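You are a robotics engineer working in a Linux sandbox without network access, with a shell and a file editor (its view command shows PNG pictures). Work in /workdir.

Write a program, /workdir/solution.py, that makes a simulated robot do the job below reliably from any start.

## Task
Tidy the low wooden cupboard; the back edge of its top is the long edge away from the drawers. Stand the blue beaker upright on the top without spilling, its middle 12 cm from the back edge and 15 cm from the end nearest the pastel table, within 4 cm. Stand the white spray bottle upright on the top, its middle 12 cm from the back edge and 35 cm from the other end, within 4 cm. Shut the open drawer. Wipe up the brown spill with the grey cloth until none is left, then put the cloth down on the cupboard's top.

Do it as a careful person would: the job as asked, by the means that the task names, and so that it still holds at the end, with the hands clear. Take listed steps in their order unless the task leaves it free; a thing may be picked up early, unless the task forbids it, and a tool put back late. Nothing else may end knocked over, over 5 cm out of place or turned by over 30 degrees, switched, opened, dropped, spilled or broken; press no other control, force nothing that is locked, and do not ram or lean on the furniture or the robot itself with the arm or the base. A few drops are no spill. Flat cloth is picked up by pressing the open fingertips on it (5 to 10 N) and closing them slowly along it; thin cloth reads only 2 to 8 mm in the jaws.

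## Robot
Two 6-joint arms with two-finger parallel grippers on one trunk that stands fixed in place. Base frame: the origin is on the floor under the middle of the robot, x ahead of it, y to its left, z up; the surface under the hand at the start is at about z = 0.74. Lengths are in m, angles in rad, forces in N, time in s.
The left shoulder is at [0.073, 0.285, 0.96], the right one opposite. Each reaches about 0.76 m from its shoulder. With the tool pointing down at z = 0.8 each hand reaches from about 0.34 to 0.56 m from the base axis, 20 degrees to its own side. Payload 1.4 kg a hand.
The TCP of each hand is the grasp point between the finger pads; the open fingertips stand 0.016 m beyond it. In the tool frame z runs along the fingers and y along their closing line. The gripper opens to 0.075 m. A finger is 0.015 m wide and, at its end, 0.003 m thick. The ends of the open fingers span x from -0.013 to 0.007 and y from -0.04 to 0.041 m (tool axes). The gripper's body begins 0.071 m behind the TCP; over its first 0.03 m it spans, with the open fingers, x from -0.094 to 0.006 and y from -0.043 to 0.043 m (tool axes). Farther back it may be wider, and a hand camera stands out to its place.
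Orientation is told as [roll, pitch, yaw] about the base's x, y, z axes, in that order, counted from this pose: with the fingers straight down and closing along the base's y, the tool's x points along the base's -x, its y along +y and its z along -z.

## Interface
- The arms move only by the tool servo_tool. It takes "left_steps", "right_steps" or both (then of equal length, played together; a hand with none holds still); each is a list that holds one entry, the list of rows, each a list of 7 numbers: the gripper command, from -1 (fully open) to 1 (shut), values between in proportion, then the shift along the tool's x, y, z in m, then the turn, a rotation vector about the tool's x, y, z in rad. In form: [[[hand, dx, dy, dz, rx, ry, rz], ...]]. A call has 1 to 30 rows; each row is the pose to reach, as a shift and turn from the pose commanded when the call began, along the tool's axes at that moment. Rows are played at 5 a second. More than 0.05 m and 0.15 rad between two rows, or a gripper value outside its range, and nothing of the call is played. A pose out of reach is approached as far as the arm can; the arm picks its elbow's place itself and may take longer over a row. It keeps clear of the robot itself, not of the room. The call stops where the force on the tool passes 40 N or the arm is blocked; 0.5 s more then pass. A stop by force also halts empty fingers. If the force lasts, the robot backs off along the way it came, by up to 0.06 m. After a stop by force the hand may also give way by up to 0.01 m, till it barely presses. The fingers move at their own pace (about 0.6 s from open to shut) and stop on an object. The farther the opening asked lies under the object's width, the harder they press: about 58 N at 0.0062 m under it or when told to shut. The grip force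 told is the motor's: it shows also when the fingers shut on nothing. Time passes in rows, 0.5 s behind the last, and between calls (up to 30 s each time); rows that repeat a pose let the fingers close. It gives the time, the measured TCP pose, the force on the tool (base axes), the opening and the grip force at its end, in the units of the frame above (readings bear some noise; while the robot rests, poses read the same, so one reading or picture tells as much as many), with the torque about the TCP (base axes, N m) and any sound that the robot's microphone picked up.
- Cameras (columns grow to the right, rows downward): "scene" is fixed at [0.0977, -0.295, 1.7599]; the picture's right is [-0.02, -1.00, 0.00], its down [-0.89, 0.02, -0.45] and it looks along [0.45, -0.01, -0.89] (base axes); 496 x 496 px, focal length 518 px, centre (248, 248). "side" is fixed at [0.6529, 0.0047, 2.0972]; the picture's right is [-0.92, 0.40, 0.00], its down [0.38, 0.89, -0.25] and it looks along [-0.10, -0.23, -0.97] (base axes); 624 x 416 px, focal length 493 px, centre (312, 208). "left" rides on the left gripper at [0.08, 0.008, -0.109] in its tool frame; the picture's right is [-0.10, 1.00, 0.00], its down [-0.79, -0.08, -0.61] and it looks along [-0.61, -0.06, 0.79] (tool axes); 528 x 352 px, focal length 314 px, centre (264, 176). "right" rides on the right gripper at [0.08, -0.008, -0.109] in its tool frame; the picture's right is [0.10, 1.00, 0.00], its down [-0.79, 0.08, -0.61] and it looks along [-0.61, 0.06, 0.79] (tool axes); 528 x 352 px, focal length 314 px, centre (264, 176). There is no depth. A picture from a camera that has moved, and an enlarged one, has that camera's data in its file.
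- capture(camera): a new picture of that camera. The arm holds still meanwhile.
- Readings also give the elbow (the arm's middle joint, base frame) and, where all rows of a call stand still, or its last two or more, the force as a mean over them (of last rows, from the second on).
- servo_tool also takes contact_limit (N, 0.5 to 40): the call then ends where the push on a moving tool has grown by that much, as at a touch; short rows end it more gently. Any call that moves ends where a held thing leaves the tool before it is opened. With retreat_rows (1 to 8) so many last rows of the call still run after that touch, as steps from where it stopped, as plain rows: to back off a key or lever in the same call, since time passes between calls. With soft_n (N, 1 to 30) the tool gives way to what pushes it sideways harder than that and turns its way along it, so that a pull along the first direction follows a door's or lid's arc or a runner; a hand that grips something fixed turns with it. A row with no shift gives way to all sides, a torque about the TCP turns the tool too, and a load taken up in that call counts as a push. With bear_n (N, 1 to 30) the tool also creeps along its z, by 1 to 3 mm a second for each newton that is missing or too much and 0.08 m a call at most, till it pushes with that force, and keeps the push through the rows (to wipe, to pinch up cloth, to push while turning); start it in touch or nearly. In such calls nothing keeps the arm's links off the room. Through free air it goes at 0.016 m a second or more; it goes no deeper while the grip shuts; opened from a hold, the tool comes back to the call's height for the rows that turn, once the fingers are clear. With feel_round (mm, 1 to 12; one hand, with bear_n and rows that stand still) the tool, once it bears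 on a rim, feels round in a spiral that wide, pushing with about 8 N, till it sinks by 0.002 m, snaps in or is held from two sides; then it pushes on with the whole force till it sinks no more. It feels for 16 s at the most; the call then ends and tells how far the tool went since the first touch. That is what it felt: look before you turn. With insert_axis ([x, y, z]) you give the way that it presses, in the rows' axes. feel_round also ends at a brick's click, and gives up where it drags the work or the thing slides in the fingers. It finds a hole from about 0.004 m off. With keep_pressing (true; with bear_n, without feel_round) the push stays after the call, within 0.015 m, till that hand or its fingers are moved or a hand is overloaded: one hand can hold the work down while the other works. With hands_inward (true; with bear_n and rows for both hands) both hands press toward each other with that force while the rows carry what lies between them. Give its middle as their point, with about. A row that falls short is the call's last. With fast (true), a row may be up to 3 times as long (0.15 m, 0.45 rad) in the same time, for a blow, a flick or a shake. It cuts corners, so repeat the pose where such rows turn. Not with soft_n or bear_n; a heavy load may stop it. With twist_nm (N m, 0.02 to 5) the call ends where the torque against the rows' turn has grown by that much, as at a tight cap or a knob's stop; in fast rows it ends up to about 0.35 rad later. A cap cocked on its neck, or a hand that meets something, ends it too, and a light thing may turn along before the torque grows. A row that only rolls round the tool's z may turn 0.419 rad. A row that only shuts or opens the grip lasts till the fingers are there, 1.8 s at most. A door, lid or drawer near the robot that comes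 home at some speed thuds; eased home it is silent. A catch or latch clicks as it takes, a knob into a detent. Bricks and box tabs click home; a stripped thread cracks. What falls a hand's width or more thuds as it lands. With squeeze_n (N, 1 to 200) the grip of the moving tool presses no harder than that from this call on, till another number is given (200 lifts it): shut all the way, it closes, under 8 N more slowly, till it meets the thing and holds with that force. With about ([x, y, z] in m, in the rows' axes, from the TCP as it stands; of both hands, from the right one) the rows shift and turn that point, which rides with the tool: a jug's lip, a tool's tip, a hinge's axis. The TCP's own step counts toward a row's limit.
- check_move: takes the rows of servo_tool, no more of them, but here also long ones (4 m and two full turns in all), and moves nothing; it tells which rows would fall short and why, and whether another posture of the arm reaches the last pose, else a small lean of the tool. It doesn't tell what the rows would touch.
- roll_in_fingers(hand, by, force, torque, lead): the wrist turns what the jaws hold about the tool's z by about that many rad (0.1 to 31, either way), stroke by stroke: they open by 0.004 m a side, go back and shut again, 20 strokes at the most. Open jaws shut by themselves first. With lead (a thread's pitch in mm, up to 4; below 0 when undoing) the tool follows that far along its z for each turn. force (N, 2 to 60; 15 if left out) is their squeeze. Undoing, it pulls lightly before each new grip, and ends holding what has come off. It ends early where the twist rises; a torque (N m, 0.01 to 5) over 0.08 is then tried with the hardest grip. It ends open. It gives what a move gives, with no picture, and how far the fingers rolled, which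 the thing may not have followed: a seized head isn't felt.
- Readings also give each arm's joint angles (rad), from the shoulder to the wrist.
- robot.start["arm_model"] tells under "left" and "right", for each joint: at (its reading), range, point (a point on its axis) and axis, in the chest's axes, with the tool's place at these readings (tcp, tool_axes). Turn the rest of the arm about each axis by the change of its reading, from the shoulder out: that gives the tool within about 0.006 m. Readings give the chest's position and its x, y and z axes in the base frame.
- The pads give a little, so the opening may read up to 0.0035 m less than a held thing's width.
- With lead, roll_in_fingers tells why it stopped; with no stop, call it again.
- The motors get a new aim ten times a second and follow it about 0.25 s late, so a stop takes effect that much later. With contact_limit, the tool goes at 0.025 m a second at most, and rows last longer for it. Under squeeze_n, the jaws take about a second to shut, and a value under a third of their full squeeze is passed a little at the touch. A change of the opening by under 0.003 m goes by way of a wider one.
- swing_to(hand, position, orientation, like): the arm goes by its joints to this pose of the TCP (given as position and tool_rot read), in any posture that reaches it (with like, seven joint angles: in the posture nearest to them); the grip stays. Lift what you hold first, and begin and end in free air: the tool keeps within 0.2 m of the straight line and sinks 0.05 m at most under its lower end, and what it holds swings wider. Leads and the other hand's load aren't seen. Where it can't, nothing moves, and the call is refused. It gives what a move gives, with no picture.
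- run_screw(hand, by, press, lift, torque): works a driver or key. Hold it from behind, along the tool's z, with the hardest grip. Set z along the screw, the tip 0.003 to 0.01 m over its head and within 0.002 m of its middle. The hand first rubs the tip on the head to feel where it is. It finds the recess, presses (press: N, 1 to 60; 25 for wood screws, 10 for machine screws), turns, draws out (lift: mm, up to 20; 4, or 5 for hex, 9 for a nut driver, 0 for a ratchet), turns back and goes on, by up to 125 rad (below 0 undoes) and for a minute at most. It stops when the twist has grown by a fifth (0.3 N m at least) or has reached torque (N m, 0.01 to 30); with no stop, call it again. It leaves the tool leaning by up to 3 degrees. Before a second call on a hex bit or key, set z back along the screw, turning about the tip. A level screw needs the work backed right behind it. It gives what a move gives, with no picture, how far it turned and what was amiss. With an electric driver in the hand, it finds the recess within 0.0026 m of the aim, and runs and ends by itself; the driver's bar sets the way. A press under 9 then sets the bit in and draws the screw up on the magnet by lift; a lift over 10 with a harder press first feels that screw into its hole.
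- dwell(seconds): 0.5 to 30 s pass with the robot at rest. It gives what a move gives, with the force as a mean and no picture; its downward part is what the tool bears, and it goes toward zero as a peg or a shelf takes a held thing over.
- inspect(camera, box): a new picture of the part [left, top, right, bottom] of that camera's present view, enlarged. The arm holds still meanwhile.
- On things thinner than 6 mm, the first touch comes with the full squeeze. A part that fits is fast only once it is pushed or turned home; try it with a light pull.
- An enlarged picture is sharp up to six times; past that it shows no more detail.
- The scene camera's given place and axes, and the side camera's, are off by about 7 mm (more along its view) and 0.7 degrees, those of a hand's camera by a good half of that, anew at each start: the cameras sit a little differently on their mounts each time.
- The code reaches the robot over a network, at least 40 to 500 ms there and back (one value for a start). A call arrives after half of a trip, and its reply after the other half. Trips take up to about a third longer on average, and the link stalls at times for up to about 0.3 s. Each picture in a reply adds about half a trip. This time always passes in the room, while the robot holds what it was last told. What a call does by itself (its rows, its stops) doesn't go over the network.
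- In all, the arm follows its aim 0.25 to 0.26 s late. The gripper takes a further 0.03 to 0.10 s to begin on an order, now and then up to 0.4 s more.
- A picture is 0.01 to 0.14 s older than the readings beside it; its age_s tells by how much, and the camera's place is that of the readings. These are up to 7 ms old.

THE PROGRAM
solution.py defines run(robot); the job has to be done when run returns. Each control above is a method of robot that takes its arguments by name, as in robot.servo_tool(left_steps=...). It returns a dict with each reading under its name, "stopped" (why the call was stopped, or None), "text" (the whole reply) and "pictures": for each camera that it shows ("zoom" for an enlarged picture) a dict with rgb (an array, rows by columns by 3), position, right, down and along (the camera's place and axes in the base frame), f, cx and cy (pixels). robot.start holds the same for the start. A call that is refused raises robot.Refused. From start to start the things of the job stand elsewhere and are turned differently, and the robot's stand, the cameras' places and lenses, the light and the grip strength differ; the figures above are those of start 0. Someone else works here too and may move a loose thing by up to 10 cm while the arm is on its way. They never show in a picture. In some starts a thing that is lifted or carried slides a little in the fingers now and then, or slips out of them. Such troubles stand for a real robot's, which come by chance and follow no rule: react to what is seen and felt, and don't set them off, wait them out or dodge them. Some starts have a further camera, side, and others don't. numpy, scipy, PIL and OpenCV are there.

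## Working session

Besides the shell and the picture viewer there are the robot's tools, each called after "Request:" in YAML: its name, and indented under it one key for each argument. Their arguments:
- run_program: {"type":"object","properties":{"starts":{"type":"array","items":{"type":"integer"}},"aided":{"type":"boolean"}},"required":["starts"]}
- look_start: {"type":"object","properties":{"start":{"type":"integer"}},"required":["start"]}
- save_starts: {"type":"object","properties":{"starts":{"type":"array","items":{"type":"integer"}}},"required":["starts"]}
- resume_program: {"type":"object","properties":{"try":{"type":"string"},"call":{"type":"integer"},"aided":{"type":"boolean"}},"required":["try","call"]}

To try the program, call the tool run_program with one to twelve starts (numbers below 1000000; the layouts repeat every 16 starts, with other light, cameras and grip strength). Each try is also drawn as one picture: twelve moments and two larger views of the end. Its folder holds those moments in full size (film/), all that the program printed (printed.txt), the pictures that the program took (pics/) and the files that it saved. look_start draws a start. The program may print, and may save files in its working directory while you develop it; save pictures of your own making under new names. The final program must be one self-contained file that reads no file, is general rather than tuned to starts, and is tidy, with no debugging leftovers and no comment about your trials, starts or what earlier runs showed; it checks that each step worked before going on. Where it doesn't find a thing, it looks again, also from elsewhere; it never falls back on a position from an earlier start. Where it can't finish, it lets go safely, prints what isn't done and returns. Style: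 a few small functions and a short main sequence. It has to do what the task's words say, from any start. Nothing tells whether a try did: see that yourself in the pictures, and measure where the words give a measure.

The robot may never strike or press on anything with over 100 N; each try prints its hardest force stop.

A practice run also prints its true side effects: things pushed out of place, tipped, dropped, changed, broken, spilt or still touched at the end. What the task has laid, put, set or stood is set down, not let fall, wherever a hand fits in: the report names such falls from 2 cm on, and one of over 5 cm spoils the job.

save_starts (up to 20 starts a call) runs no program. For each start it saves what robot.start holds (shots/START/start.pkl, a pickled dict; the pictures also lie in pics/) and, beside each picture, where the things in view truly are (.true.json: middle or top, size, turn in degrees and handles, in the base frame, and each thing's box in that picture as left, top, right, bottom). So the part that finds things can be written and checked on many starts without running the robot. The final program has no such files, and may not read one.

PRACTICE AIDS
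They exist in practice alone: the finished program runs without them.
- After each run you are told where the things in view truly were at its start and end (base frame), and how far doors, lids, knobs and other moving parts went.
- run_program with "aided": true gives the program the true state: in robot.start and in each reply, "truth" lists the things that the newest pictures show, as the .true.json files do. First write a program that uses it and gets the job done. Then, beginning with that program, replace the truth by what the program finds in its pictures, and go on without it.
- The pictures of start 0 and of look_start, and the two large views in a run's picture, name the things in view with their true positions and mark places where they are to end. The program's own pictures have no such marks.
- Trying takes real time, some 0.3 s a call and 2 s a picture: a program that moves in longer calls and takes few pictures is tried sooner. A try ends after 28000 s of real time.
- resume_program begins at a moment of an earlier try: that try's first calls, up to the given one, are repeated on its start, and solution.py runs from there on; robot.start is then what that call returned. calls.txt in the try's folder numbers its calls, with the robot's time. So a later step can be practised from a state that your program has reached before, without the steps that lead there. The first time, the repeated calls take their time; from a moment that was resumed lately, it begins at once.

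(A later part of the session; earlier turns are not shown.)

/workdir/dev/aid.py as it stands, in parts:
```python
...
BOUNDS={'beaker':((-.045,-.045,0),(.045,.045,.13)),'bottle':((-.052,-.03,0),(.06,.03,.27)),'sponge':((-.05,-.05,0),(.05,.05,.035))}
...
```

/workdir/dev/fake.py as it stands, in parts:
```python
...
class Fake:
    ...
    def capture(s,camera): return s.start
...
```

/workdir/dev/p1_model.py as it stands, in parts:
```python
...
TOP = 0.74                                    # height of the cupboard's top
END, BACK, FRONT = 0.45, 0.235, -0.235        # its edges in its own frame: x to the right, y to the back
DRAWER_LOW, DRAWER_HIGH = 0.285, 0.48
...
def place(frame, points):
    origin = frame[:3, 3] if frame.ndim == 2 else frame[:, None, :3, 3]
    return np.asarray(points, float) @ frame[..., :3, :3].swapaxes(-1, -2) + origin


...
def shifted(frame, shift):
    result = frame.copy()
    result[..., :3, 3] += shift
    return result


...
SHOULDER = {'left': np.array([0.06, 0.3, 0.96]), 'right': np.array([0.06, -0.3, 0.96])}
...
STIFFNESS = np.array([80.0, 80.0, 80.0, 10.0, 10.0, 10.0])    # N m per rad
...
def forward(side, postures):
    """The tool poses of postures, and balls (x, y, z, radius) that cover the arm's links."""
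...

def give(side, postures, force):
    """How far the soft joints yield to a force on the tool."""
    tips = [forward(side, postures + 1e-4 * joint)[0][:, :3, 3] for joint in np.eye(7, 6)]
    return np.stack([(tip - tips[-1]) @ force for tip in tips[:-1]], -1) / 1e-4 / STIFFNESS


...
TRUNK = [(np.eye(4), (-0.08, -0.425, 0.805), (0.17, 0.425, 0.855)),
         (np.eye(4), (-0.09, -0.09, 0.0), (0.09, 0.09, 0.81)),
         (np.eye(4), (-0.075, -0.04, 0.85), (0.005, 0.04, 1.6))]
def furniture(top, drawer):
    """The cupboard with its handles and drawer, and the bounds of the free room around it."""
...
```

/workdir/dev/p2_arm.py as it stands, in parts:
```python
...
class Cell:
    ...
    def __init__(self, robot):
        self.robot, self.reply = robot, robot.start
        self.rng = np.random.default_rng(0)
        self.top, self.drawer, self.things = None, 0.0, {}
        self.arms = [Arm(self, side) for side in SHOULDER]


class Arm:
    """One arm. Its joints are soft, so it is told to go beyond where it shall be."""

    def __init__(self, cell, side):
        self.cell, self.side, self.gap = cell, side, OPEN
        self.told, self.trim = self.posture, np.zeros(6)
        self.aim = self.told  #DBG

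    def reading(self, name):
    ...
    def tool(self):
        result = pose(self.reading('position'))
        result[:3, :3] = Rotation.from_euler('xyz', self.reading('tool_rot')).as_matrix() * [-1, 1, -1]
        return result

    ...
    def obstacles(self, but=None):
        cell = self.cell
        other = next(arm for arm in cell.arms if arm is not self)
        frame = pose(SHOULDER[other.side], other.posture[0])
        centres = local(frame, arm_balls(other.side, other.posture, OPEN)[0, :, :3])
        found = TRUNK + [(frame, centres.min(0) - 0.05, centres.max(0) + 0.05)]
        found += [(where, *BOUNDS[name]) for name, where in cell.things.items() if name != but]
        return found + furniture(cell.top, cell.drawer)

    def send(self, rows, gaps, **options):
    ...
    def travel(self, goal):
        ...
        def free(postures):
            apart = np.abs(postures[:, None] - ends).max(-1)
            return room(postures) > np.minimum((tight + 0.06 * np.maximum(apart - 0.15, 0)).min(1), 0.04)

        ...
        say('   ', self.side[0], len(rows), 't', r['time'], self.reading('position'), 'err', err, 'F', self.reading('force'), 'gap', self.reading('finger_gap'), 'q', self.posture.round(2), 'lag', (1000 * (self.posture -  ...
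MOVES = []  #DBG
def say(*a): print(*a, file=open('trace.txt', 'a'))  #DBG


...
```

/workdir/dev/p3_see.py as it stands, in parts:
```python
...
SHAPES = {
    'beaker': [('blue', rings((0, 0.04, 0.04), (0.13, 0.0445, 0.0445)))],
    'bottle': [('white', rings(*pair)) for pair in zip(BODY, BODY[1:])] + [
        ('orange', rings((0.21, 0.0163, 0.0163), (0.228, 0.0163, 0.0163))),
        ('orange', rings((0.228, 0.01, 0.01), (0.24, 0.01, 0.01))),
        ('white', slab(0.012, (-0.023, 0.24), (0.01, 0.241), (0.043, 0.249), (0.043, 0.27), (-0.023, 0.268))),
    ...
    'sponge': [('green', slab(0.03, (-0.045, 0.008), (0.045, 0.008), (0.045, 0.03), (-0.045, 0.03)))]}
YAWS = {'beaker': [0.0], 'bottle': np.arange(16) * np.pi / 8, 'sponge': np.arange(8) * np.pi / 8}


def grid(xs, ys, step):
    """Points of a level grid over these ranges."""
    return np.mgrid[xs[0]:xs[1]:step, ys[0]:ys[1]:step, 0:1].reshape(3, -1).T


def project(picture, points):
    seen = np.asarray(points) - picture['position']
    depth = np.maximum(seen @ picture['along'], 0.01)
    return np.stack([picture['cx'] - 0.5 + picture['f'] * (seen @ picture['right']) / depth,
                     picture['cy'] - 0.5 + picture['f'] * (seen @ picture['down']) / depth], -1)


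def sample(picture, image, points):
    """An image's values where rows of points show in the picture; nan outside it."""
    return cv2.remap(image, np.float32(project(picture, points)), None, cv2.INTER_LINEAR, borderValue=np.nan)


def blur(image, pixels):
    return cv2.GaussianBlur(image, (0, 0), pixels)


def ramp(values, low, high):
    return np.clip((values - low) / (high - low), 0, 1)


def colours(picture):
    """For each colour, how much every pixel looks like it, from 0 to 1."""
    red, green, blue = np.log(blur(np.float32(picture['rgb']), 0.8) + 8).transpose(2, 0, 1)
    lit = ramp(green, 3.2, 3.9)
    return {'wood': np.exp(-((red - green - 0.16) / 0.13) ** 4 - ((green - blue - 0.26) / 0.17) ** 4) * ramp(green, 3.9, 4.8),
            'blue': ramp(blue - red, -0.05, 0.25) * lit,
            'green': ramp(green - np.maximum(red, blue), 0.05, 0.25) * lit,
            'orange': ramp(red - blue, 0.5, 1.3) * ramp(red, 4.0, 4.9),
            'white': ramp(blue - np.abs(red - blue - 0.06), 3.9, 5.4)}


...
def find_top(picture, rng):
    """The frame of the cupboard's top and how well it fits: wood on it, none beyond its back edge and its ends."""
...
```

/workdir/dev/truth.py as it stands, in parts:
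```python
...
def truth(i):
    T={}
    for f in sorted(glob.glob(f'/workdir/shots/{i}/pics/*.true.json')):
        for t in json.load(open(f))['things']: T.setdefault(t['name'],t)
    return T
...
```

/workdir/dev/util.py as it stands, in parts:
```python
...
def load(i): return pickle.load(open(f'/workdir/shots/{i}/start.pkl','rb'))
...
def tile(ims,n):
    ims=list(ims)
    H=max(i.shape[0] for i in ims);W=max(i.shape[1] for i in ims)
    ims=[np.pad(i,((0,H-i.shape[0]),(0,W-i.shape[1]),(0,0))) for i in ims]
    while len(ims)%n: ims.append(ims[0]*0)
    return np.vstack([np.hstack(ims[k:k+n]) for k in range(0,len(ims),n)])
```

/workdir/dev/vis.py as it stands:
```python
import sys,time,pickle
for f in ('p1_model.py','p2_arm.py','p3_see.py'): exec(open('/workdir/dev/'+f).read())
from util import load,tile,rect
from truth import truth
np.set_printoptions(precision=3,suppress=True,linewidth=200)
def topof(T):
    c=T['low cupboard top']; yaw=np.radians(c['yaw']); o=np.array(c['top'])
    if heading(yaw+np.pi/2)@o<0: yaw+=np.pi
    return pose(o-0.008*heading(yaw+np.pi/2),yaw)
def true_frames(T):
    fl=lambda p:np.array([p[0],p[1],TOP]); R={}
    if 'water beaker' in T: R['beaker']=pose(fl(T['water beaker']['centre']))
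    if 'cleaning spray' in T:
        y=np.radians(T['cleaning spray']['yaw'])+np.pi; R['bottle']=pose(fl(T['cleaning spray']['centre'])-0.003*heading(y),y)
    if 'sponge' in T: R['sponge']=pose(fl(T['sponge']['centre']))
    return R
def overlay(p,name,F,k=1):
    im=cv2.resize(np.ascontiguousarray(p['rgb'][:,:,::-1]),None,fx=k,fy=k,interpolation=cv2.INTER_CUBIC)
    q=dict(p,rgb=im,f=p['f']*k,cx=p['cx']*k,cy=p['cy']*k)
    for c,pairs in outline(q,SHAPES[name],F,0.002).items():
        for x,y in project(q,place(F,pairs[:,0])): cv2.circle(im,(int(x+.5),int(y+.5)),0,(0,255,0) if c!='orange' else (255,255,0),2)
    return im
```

View /workdir/dev/v.png

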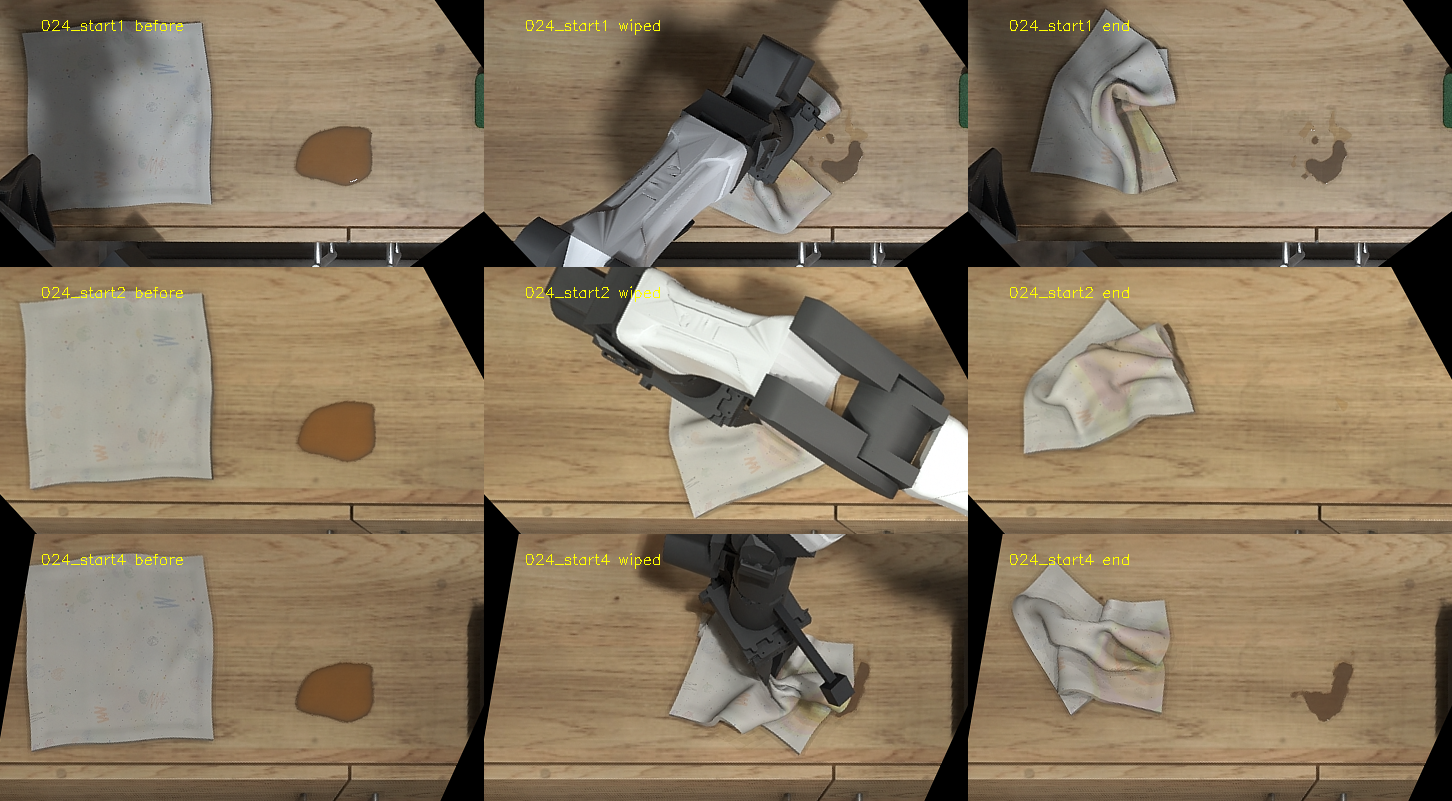

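```bash
cd /workdir/dev; cp p1_model.py old2_p1.py; cp p2_arm.py old2_p2.py; cp p3_see.py old2_p3.py; cp p4_look.py old2_p4.py
python - <<'EOF'
import re
s=open('p1_model.py').read()
s=s.replace('''def give(side, postures, force):
    """How far the soft joints yield to a force on the tool."""
    tips = [forward(side, postures + 1e-4 * joint)[0][:, :3, 3] for joint in np.eye(7, 6)]
    return np.stack([(tip - tips[-1]) @ force for tip in tips[:-1]], -1) / 1e-4 / STIFFNESS
''','''def jacobian(side, postures):
    tips = np.stack([forward(side, postures + 1e-4 * joint)[0][:, :3, 3] for joint in np.eye(7, 6)], -1)
    return (tips[..., :-1] - tips[..., -1:]) / 1e-4


def give(side, postures, force):
    """How far the soft joints yield to a force on the tool."""
    return np.asarray(force, float) @ jacobian(side, postures) / STIFFNESS


def hardness(side, postures, direction):
    """The force per metre with which the tool resists a shift in this direction."""
    levers = jacobian(side, postures)
    return np.linalg.norm(np.linalg.inv(levers / STIFFNESS @ levers.swapaxes(1, 2) + 1e-7 * np.eye(3)) @ direction, axis=1)
''')
open('p1_model.py','w').write(s)
s=open('p2_arm.py').read()
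s=s.replace('''        self.top, self.drawer, self.things = None, 0.0, {}
        self.arms = [Arm(self, side) for side in SHOULDER]
''','''        self.top, self.drawer, self.things = None, 0.0, {}
        self.arms = [Arm(self, side) for side in SHOULDER]

    def picture(self, camera):
        self.reply = self.robot.capture(camera=camera)
        note(self, camera, self.reply['pictures'][camera], self.reply)  #DBG
        return self.reply['pictures'][camera]

    def boxes(self, but=None):
        return [(frame, *bounds(name)) for name, frame in self.things.items() if name != but]
''')
s=s.replace('''        self.told, self.trim = self.posture, np.zeros(6)
        self.aim''','''        self.told, self.trim = self.posture, np.zeros(6)
        self.offset = np.zeros(3)             # from where the scene camera sees a place to where this arm reads it
        self.aim''')
s=s.replace('''        found = TRUNK + [(frame, centres.min(0) - 0.05, centres.max(0) + 0.05)]
        found += [(where, *BOUNDS[name]) for name, where in cell.things.items() if name != but]
        return found + furniture(cell.top, cell.drawer)
''','''        room = [(shifted(box, self.offset), *corners) for box, *corners in cell.boxes(but) + furniture(cell.top, cell.drawer)]
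        return room + TRUNK + [(frame, centres.min(0) - 0.05, centres.max(0) + 0.05)]
''')
s=s.replace("MOVES = []  #DBG\ndef say(*a): print(*a, file=open('trace.txt', 'a'))  #DBG\n","")
s=s.replace("np.maximum(apart - 0.15, 0)).min(1), 0.04)","np.maximum(apart - 0.15, 0)).min(1), 0.055)")
open('p2_arm.py','w').write(s)
s=open('p3_see.py').read()
s=s.replace('''def grid(xs''','''def bounds(name):
    points = np.vstack([points for _, points in SHAPES[name]])
    return points.min(0), points.max(0)


def grid(xs''')
s+='''

def drawer_gap(picture, top):
    """How far the drawer stands out: its grey inside shows up to its wooden front."""
    gaps, across = np.mgrid[0.03:0.25:0.002, -0.38:0.38:0.01]
    red, _, blue = logs(picture).transpose(2, 0, 1)
    inside, front = (sample(picture, red - blue, place(top, np.stack([across, FRONT - gaps + back, 0 * gaps + DRAWER_HIGH - TOP], -1)))
                     for back in (0.03, 0.01))
    edge = (ramp(np.nan_to_num(front - inside), 0, 0.5) * (inside < 0.25)).mean(1)
    say('drawer edge', edge.max(), gaps[edge.argmax(), 0])  #DBG
    return gaps[edge.argmax(), 0] if edge.max() > 0.15 else 0.0


def flat_view(picture, top, boxes):
    """The colours at the points of FLAT, against that of the wood; nan where one of the boxes stands in the way."""
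    image = logs(picture)
    for frame, low, high in boxes:
        corners = place(frame, list(product(*zip(np.subtract(low, 0.015), np.add(high, 0.015)))))
        cv2.fillConvexPoly(image, cv2.convexHull(np.int32(project(picture, corners))), [np.nan] * 3)
    view = sample(picture, image, place(top, FLAT))
    return view - np.nanmedian(view, (0, 1))


def patches(mask, least):
    """The parts of a mask over FLAT that are at least so many points wide."""
    return cv2.morphologyEx(np.uint8(mask), cv2.MORPH_OPEN, np.ones((least, least))) > 0


def cloth_depth(view):
    """For each point of FLAT, how far it lies inside the grey cloth."""
    grey = (view[..., 0] - view[..., 2] < -0.18) & (view[..., 1] > -0.9)
    solid = cv2.medianBlur(np.uint8(grey), 9)
    return CELL * cv2.distanceTransform(np.pad(solid, 1), cv2.DIST_L2, 5)[1:-1, 1:-1]


def puddle(view):
    """Which points of FLAT are browner and darker than the wood."""
    return patches((view[..., 0] - view[..., 2] > 0.22) & (view[..., 2] < -0.35), 7)


def stains(view):
    """Which points of FLAT are darker or yellower than the wood around them."""
    blue = np.uint8(np.clip(128 + 100 * np.nan_to_num(view[..., 2]), 0, 255))
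    return patches(cv2.medianBlur(blue, 41) - np.int16(blue) > 15, 3) | puddle(view)
'''
s=s.replace('''def colours(picture):
    """For each colour, how much every pixel looks like it, from 0 to 1."""
    red, green, blue = np.log(blur(np.float32(picture['rgb']), 0.8) + 8).transpose(2, 0, 1)
''','''def logs(picture):
    return np.log(blur(np.float32(picture['rgb']), 0.8) + 8)


def colours(picture):
    """For each colour, how much every pixel looks like it, from 0 to 1."""
    red, green, blue = logs(picture).transpose(2, 0, 1)
''')
s=s.replace('''np.arange(8) * np.pi / 8}
''','''np.arange(8) * np.pi / 8}
CELL = 0.0015
FLAT = np.moveaxis(np.mgrid[-END:END:CELL, FRONT + 0.01:BACK:CELL, 0:1][..., 0], 0, -1)    # points all over the top
''')
open('p3_see.py','w').write(s)
s=open('p1_model.py').read()
open('p1_model.py','w').write('from itertools import product\n\n'+s)
EOF
cat > dbg.py <<'EOF'
import pickle  #DBG
np.set_printoptions(precision=4, suppress=True, linewidth=250)  #DBG
LOG, MOVES, TRUE = [], [], {}  #DBG
def say(*a): print(*a, file=open('trace.txt', 'a'))  #DBG
def dump(): pickle.dump((LOG, MOVES), open('log.pkl', 'wb'))  #DBG
def note(cell, cam, pic, r):  #DBG
    tr = r.get('truth', [])  #DBG
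    LOG.append((str(len(LOG)), cam, pic, {a.side: a.tool for a in cell.arms}, tr))  #DBG
    say('PIC', len(LOG) - 1, cam, [(t['name'][-6:], t['centre'], t.get('tilt'), t.get('now')) for t in tr if t['name'] in ('water beaker', 'cleaning spray', 'top low cupboard drawer', 'sponge', 'dusting rag')])  #DBG
EOF
sed -i "s#^from util import#exec(open('/workdir/dev/dbg.py').read()); say=lambda *a:None\nfrom util import#" vis.py
cat > t_flat.py <<'EOF'
exec(open('vis.py').read())
say=lambda *a:print(*a,end=' ')
rng=np.random.default_rng(0); ims=[]
for i in map(int,sys.argv[1:]):
    s=load(i); T=truth(i); t0=topof(T); p=s['pictures']['scene']
    top,m=find_top(p,rng); R=true_frames(T)
    boxes=[(top@np.linalg.inv(t0)@F,*bounds(n)) for n,F in R.items()]+TRUNK[:1]
    print(i,end=' '); g=drawer_gap(p,top)
    v=flat_view(p,top,boxes); d=cloth_depth(v); k=np.unravel_index(d.argmax(),d.shape); P=FLAT[puddle(v)]
    print(FLAT[k],round(d.max(),3),len(P),P.min(0)[:2] if len(P) else '',P.max(0)[:2] if len(P) else '')
    im=np.uint8(np.clip(np.exp(np.nan_to_num(v,nan=-9))*[150,125,100],0,255))[:,:,::-1].copy(); im[(d>0)&(d<0.004)]=(255,0,0); im[puddle(v)]=(0,0,255)
    ims.append(cv2.resize(np.ascontiguousarray(np.rot90(im)),None,fx=.5,fy=.5,interpolation=cv2.INTER_AREA))
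cv2.imwrite('v.png',tile(ims,5))
EOF
python t_flat.py $(seq 0 35)
```

```text
0 drawer edge 0.3836023 0.10200000000000001 [-0.291 -0.091  0.   ] 0.101 2128 [-0.065 -0.162] [ 0.023 -0.096]
1 drawer edge 0.43320033 0.088 [-0.306 -0.054  0.   ] 0.082 1228 [-0.042 -0.154] [ 0.02  -0.093]
2 drawer edge 0.31021577 0.106 [-0.279 -0.084  0.   ] 0.113 2206 [-0.061 -0.171] [ 0.026 -0.103]
3 drawer edge 0.45848665 0.094 [-0.276 -0.082  0.   ] 0.113 2060 [-0.061 -0.165] [ 0.024 -0.1  ]
4 drawer edge 0.5662962 0.096 [-0.276 -0.078  0.   ] 0.113 2183 [-0.061 -0.162] [ 0.026 -0.094]
5 drawer edge 0.39678988 0.112 [-0.274 -0.085  0.   ] 0.116 2142 [-0.054 -0.168] [ 0.031 -0.102]
6 drawer edge 0.5966313 0.10200000000000001 [-0.276 -0.082  0.   ] 0.114 2165 [-0.061 -0.166] [ 0.026 -0.099]
7 drawer edge 0.2918245 0.104 [-0.37  -0.088  0.   ] 0.081 2162 [-0.063 -0.163] [ 0.024 -0.097]
8 drawer edge 0.42249608 0.10200000000000001 [-0.285 -0.085  0.   ] 0.106 2085 [-0.06  -0.159] [ 0.026 -0.096]
9 drawer edge 0.2732655 0.1 [-0.373 -0.015  0.   ] 0.078 2218 [-0.066 -0.166] [ 0.021 -0.097]
10 drawer edge 0.4474857 0.096 [-0.277 -0.078  0.   ] 0.111 2143 [-0.065 -0.16 ] [ 0.023 -0.094]
11 drawer edge 0.51069516 0.096 [-0.282 -0.082  0.   ] 0.106 2076 [-0.063 -0.159] [ 0.021 -0.093]
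12 drawer edge 0.43821886 0.1 [-0.276 -0.079  0.   ] 0.113 2189 [-0.058 -0.162] [ 0.029 -0.094]
13 drawer edge 0.46871537 0.1 [-0.277 -0.073  0.   ] 0.113 2137 [-0.065 -0.157] [ 0.023 -0.091]
14 drawer edge 0.4588591 0.10200000000000001 [-0.276 -0.079  0.   ] 0.114 2112 [-0.058 -0.162] [ 0.027 -0.096]
15 drawer edge 0.5422556 0.108 [-0.277 -0.082  0.   ] 0.114 2212 [-0.058 -0.166] [ 0.029 -0.099]
16 drawer edge 0.52124876 0.106 [-0.269 -0.093  0.   ] 0.104 2250 [-0.06  -0.168] [ 0.029 -0.1  ]
17 drawer edge 0.28709292 0.08399999999999999 [-0.264 -0.06   0.   ] 0.095 1828 [-0.052 -0.154] [ 0.026 -0.091]
18 drawer edge 0.5481584 0.1 [-0.28  -0.082  0.   ] 0.113 2098 [-0.063 -0.162] [ 0.024 -0.099]
19 drawer edge 0.5056934 0.098 [-0.277 -0.072  0.   ] 0.113 2134 [-0.065 -0.157] [ 0.023 -0.091]
20 drawer edge 0.3583655 0.106 [-0.277 -0.081  0.   ] 0.114 2099 [-0.058 -0.162] [ 0.029 -0.097]
21 drawer edge 0.53312117 0.10200000000000001 [-0.277 -0.084  0.   ] 0.113 2158 [-0.063 -0.168] [ 0.024 -0.102]
22 drawer edge 0.4847423 0.10200000000000001 [-0.277 -0.078  0.   ] 0.114 2129 [-0.06  -0.162] [ 0.026 -0.096]
23 drawer edge 0.44632155 0.1 [-0.288 -0.066  0.   ] 0.1 2257 [-0.057 -0.162] [ 0.03  -0.093]
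24 drawer edge 0.4516595 0.094 [-0.28  -0.082  0.   ] 0.107 2060 [-0.061 -0.157] [ 0.024 -0.093]
25 drawer edge 0.37194958 0.104 [-0.31  -0.058  0.   ] 0.088 2258 [-0.066 -0.168] [ 0.023 -0.099]
26 drawer edge 0.48709604 0.1 [-0.277 -0.079  0.   ] 0.113 2189 [-0.06  -0.162] [ 0.027 -0.096]
27 drawer edge 0.28156644 0.098 [-0.282 -0.085  0.   ] 0.108 2170 [-0.063 -0.163] [ 0.024 -0.097]
28 drawer edge 0.29908404 0.1 [-0.274 -0.082  0.   ] 0.114 2191 [-0.055 -0.166] [ 0.031 -0.099]
29 drawer edge 0.54005194 0.1 [-0.279 -0.076  0.   ] 0.113 2114 [-0.066 -0.16 ] [ 0.021 -0.094]
30 drawer edge 0.37931386 0.106 [-0.274 -0.082  0.   ] 0.114 2118 [-0.054 -0.163] [ 0.031 -0.099]
31 drawer edge 0.5766873 0.104 [-0.276 -0.082  0.   ] 0.114 2178 [-0.061 -0.166] [ 0.027 -0.1  ]
32 drawer edge 0.2972696 0.094 [-0.266 -0.09   0.   ] 0.102 2138 [-0.068 -0.159] [ 0.018 -0.093]
33 drawer edge 0.3199292 0.086 [-0.298 -0.036  0.   ] 0.071 1914 [-0.063 -0.157] [ 0.018 -0.094]
34 drawer edge 0.41418839 0.108 [-0.291 -0.084  0.   ] 0.113 2207 [-0.072 -0.168] [ 0.015 -0.1  ]
35 drawer edge 0.44082838 0.098 [-0.277 -0.078  0.   ] 0.113 1967 [-0.06 -0.16] [ 0.024 -0.094]
```

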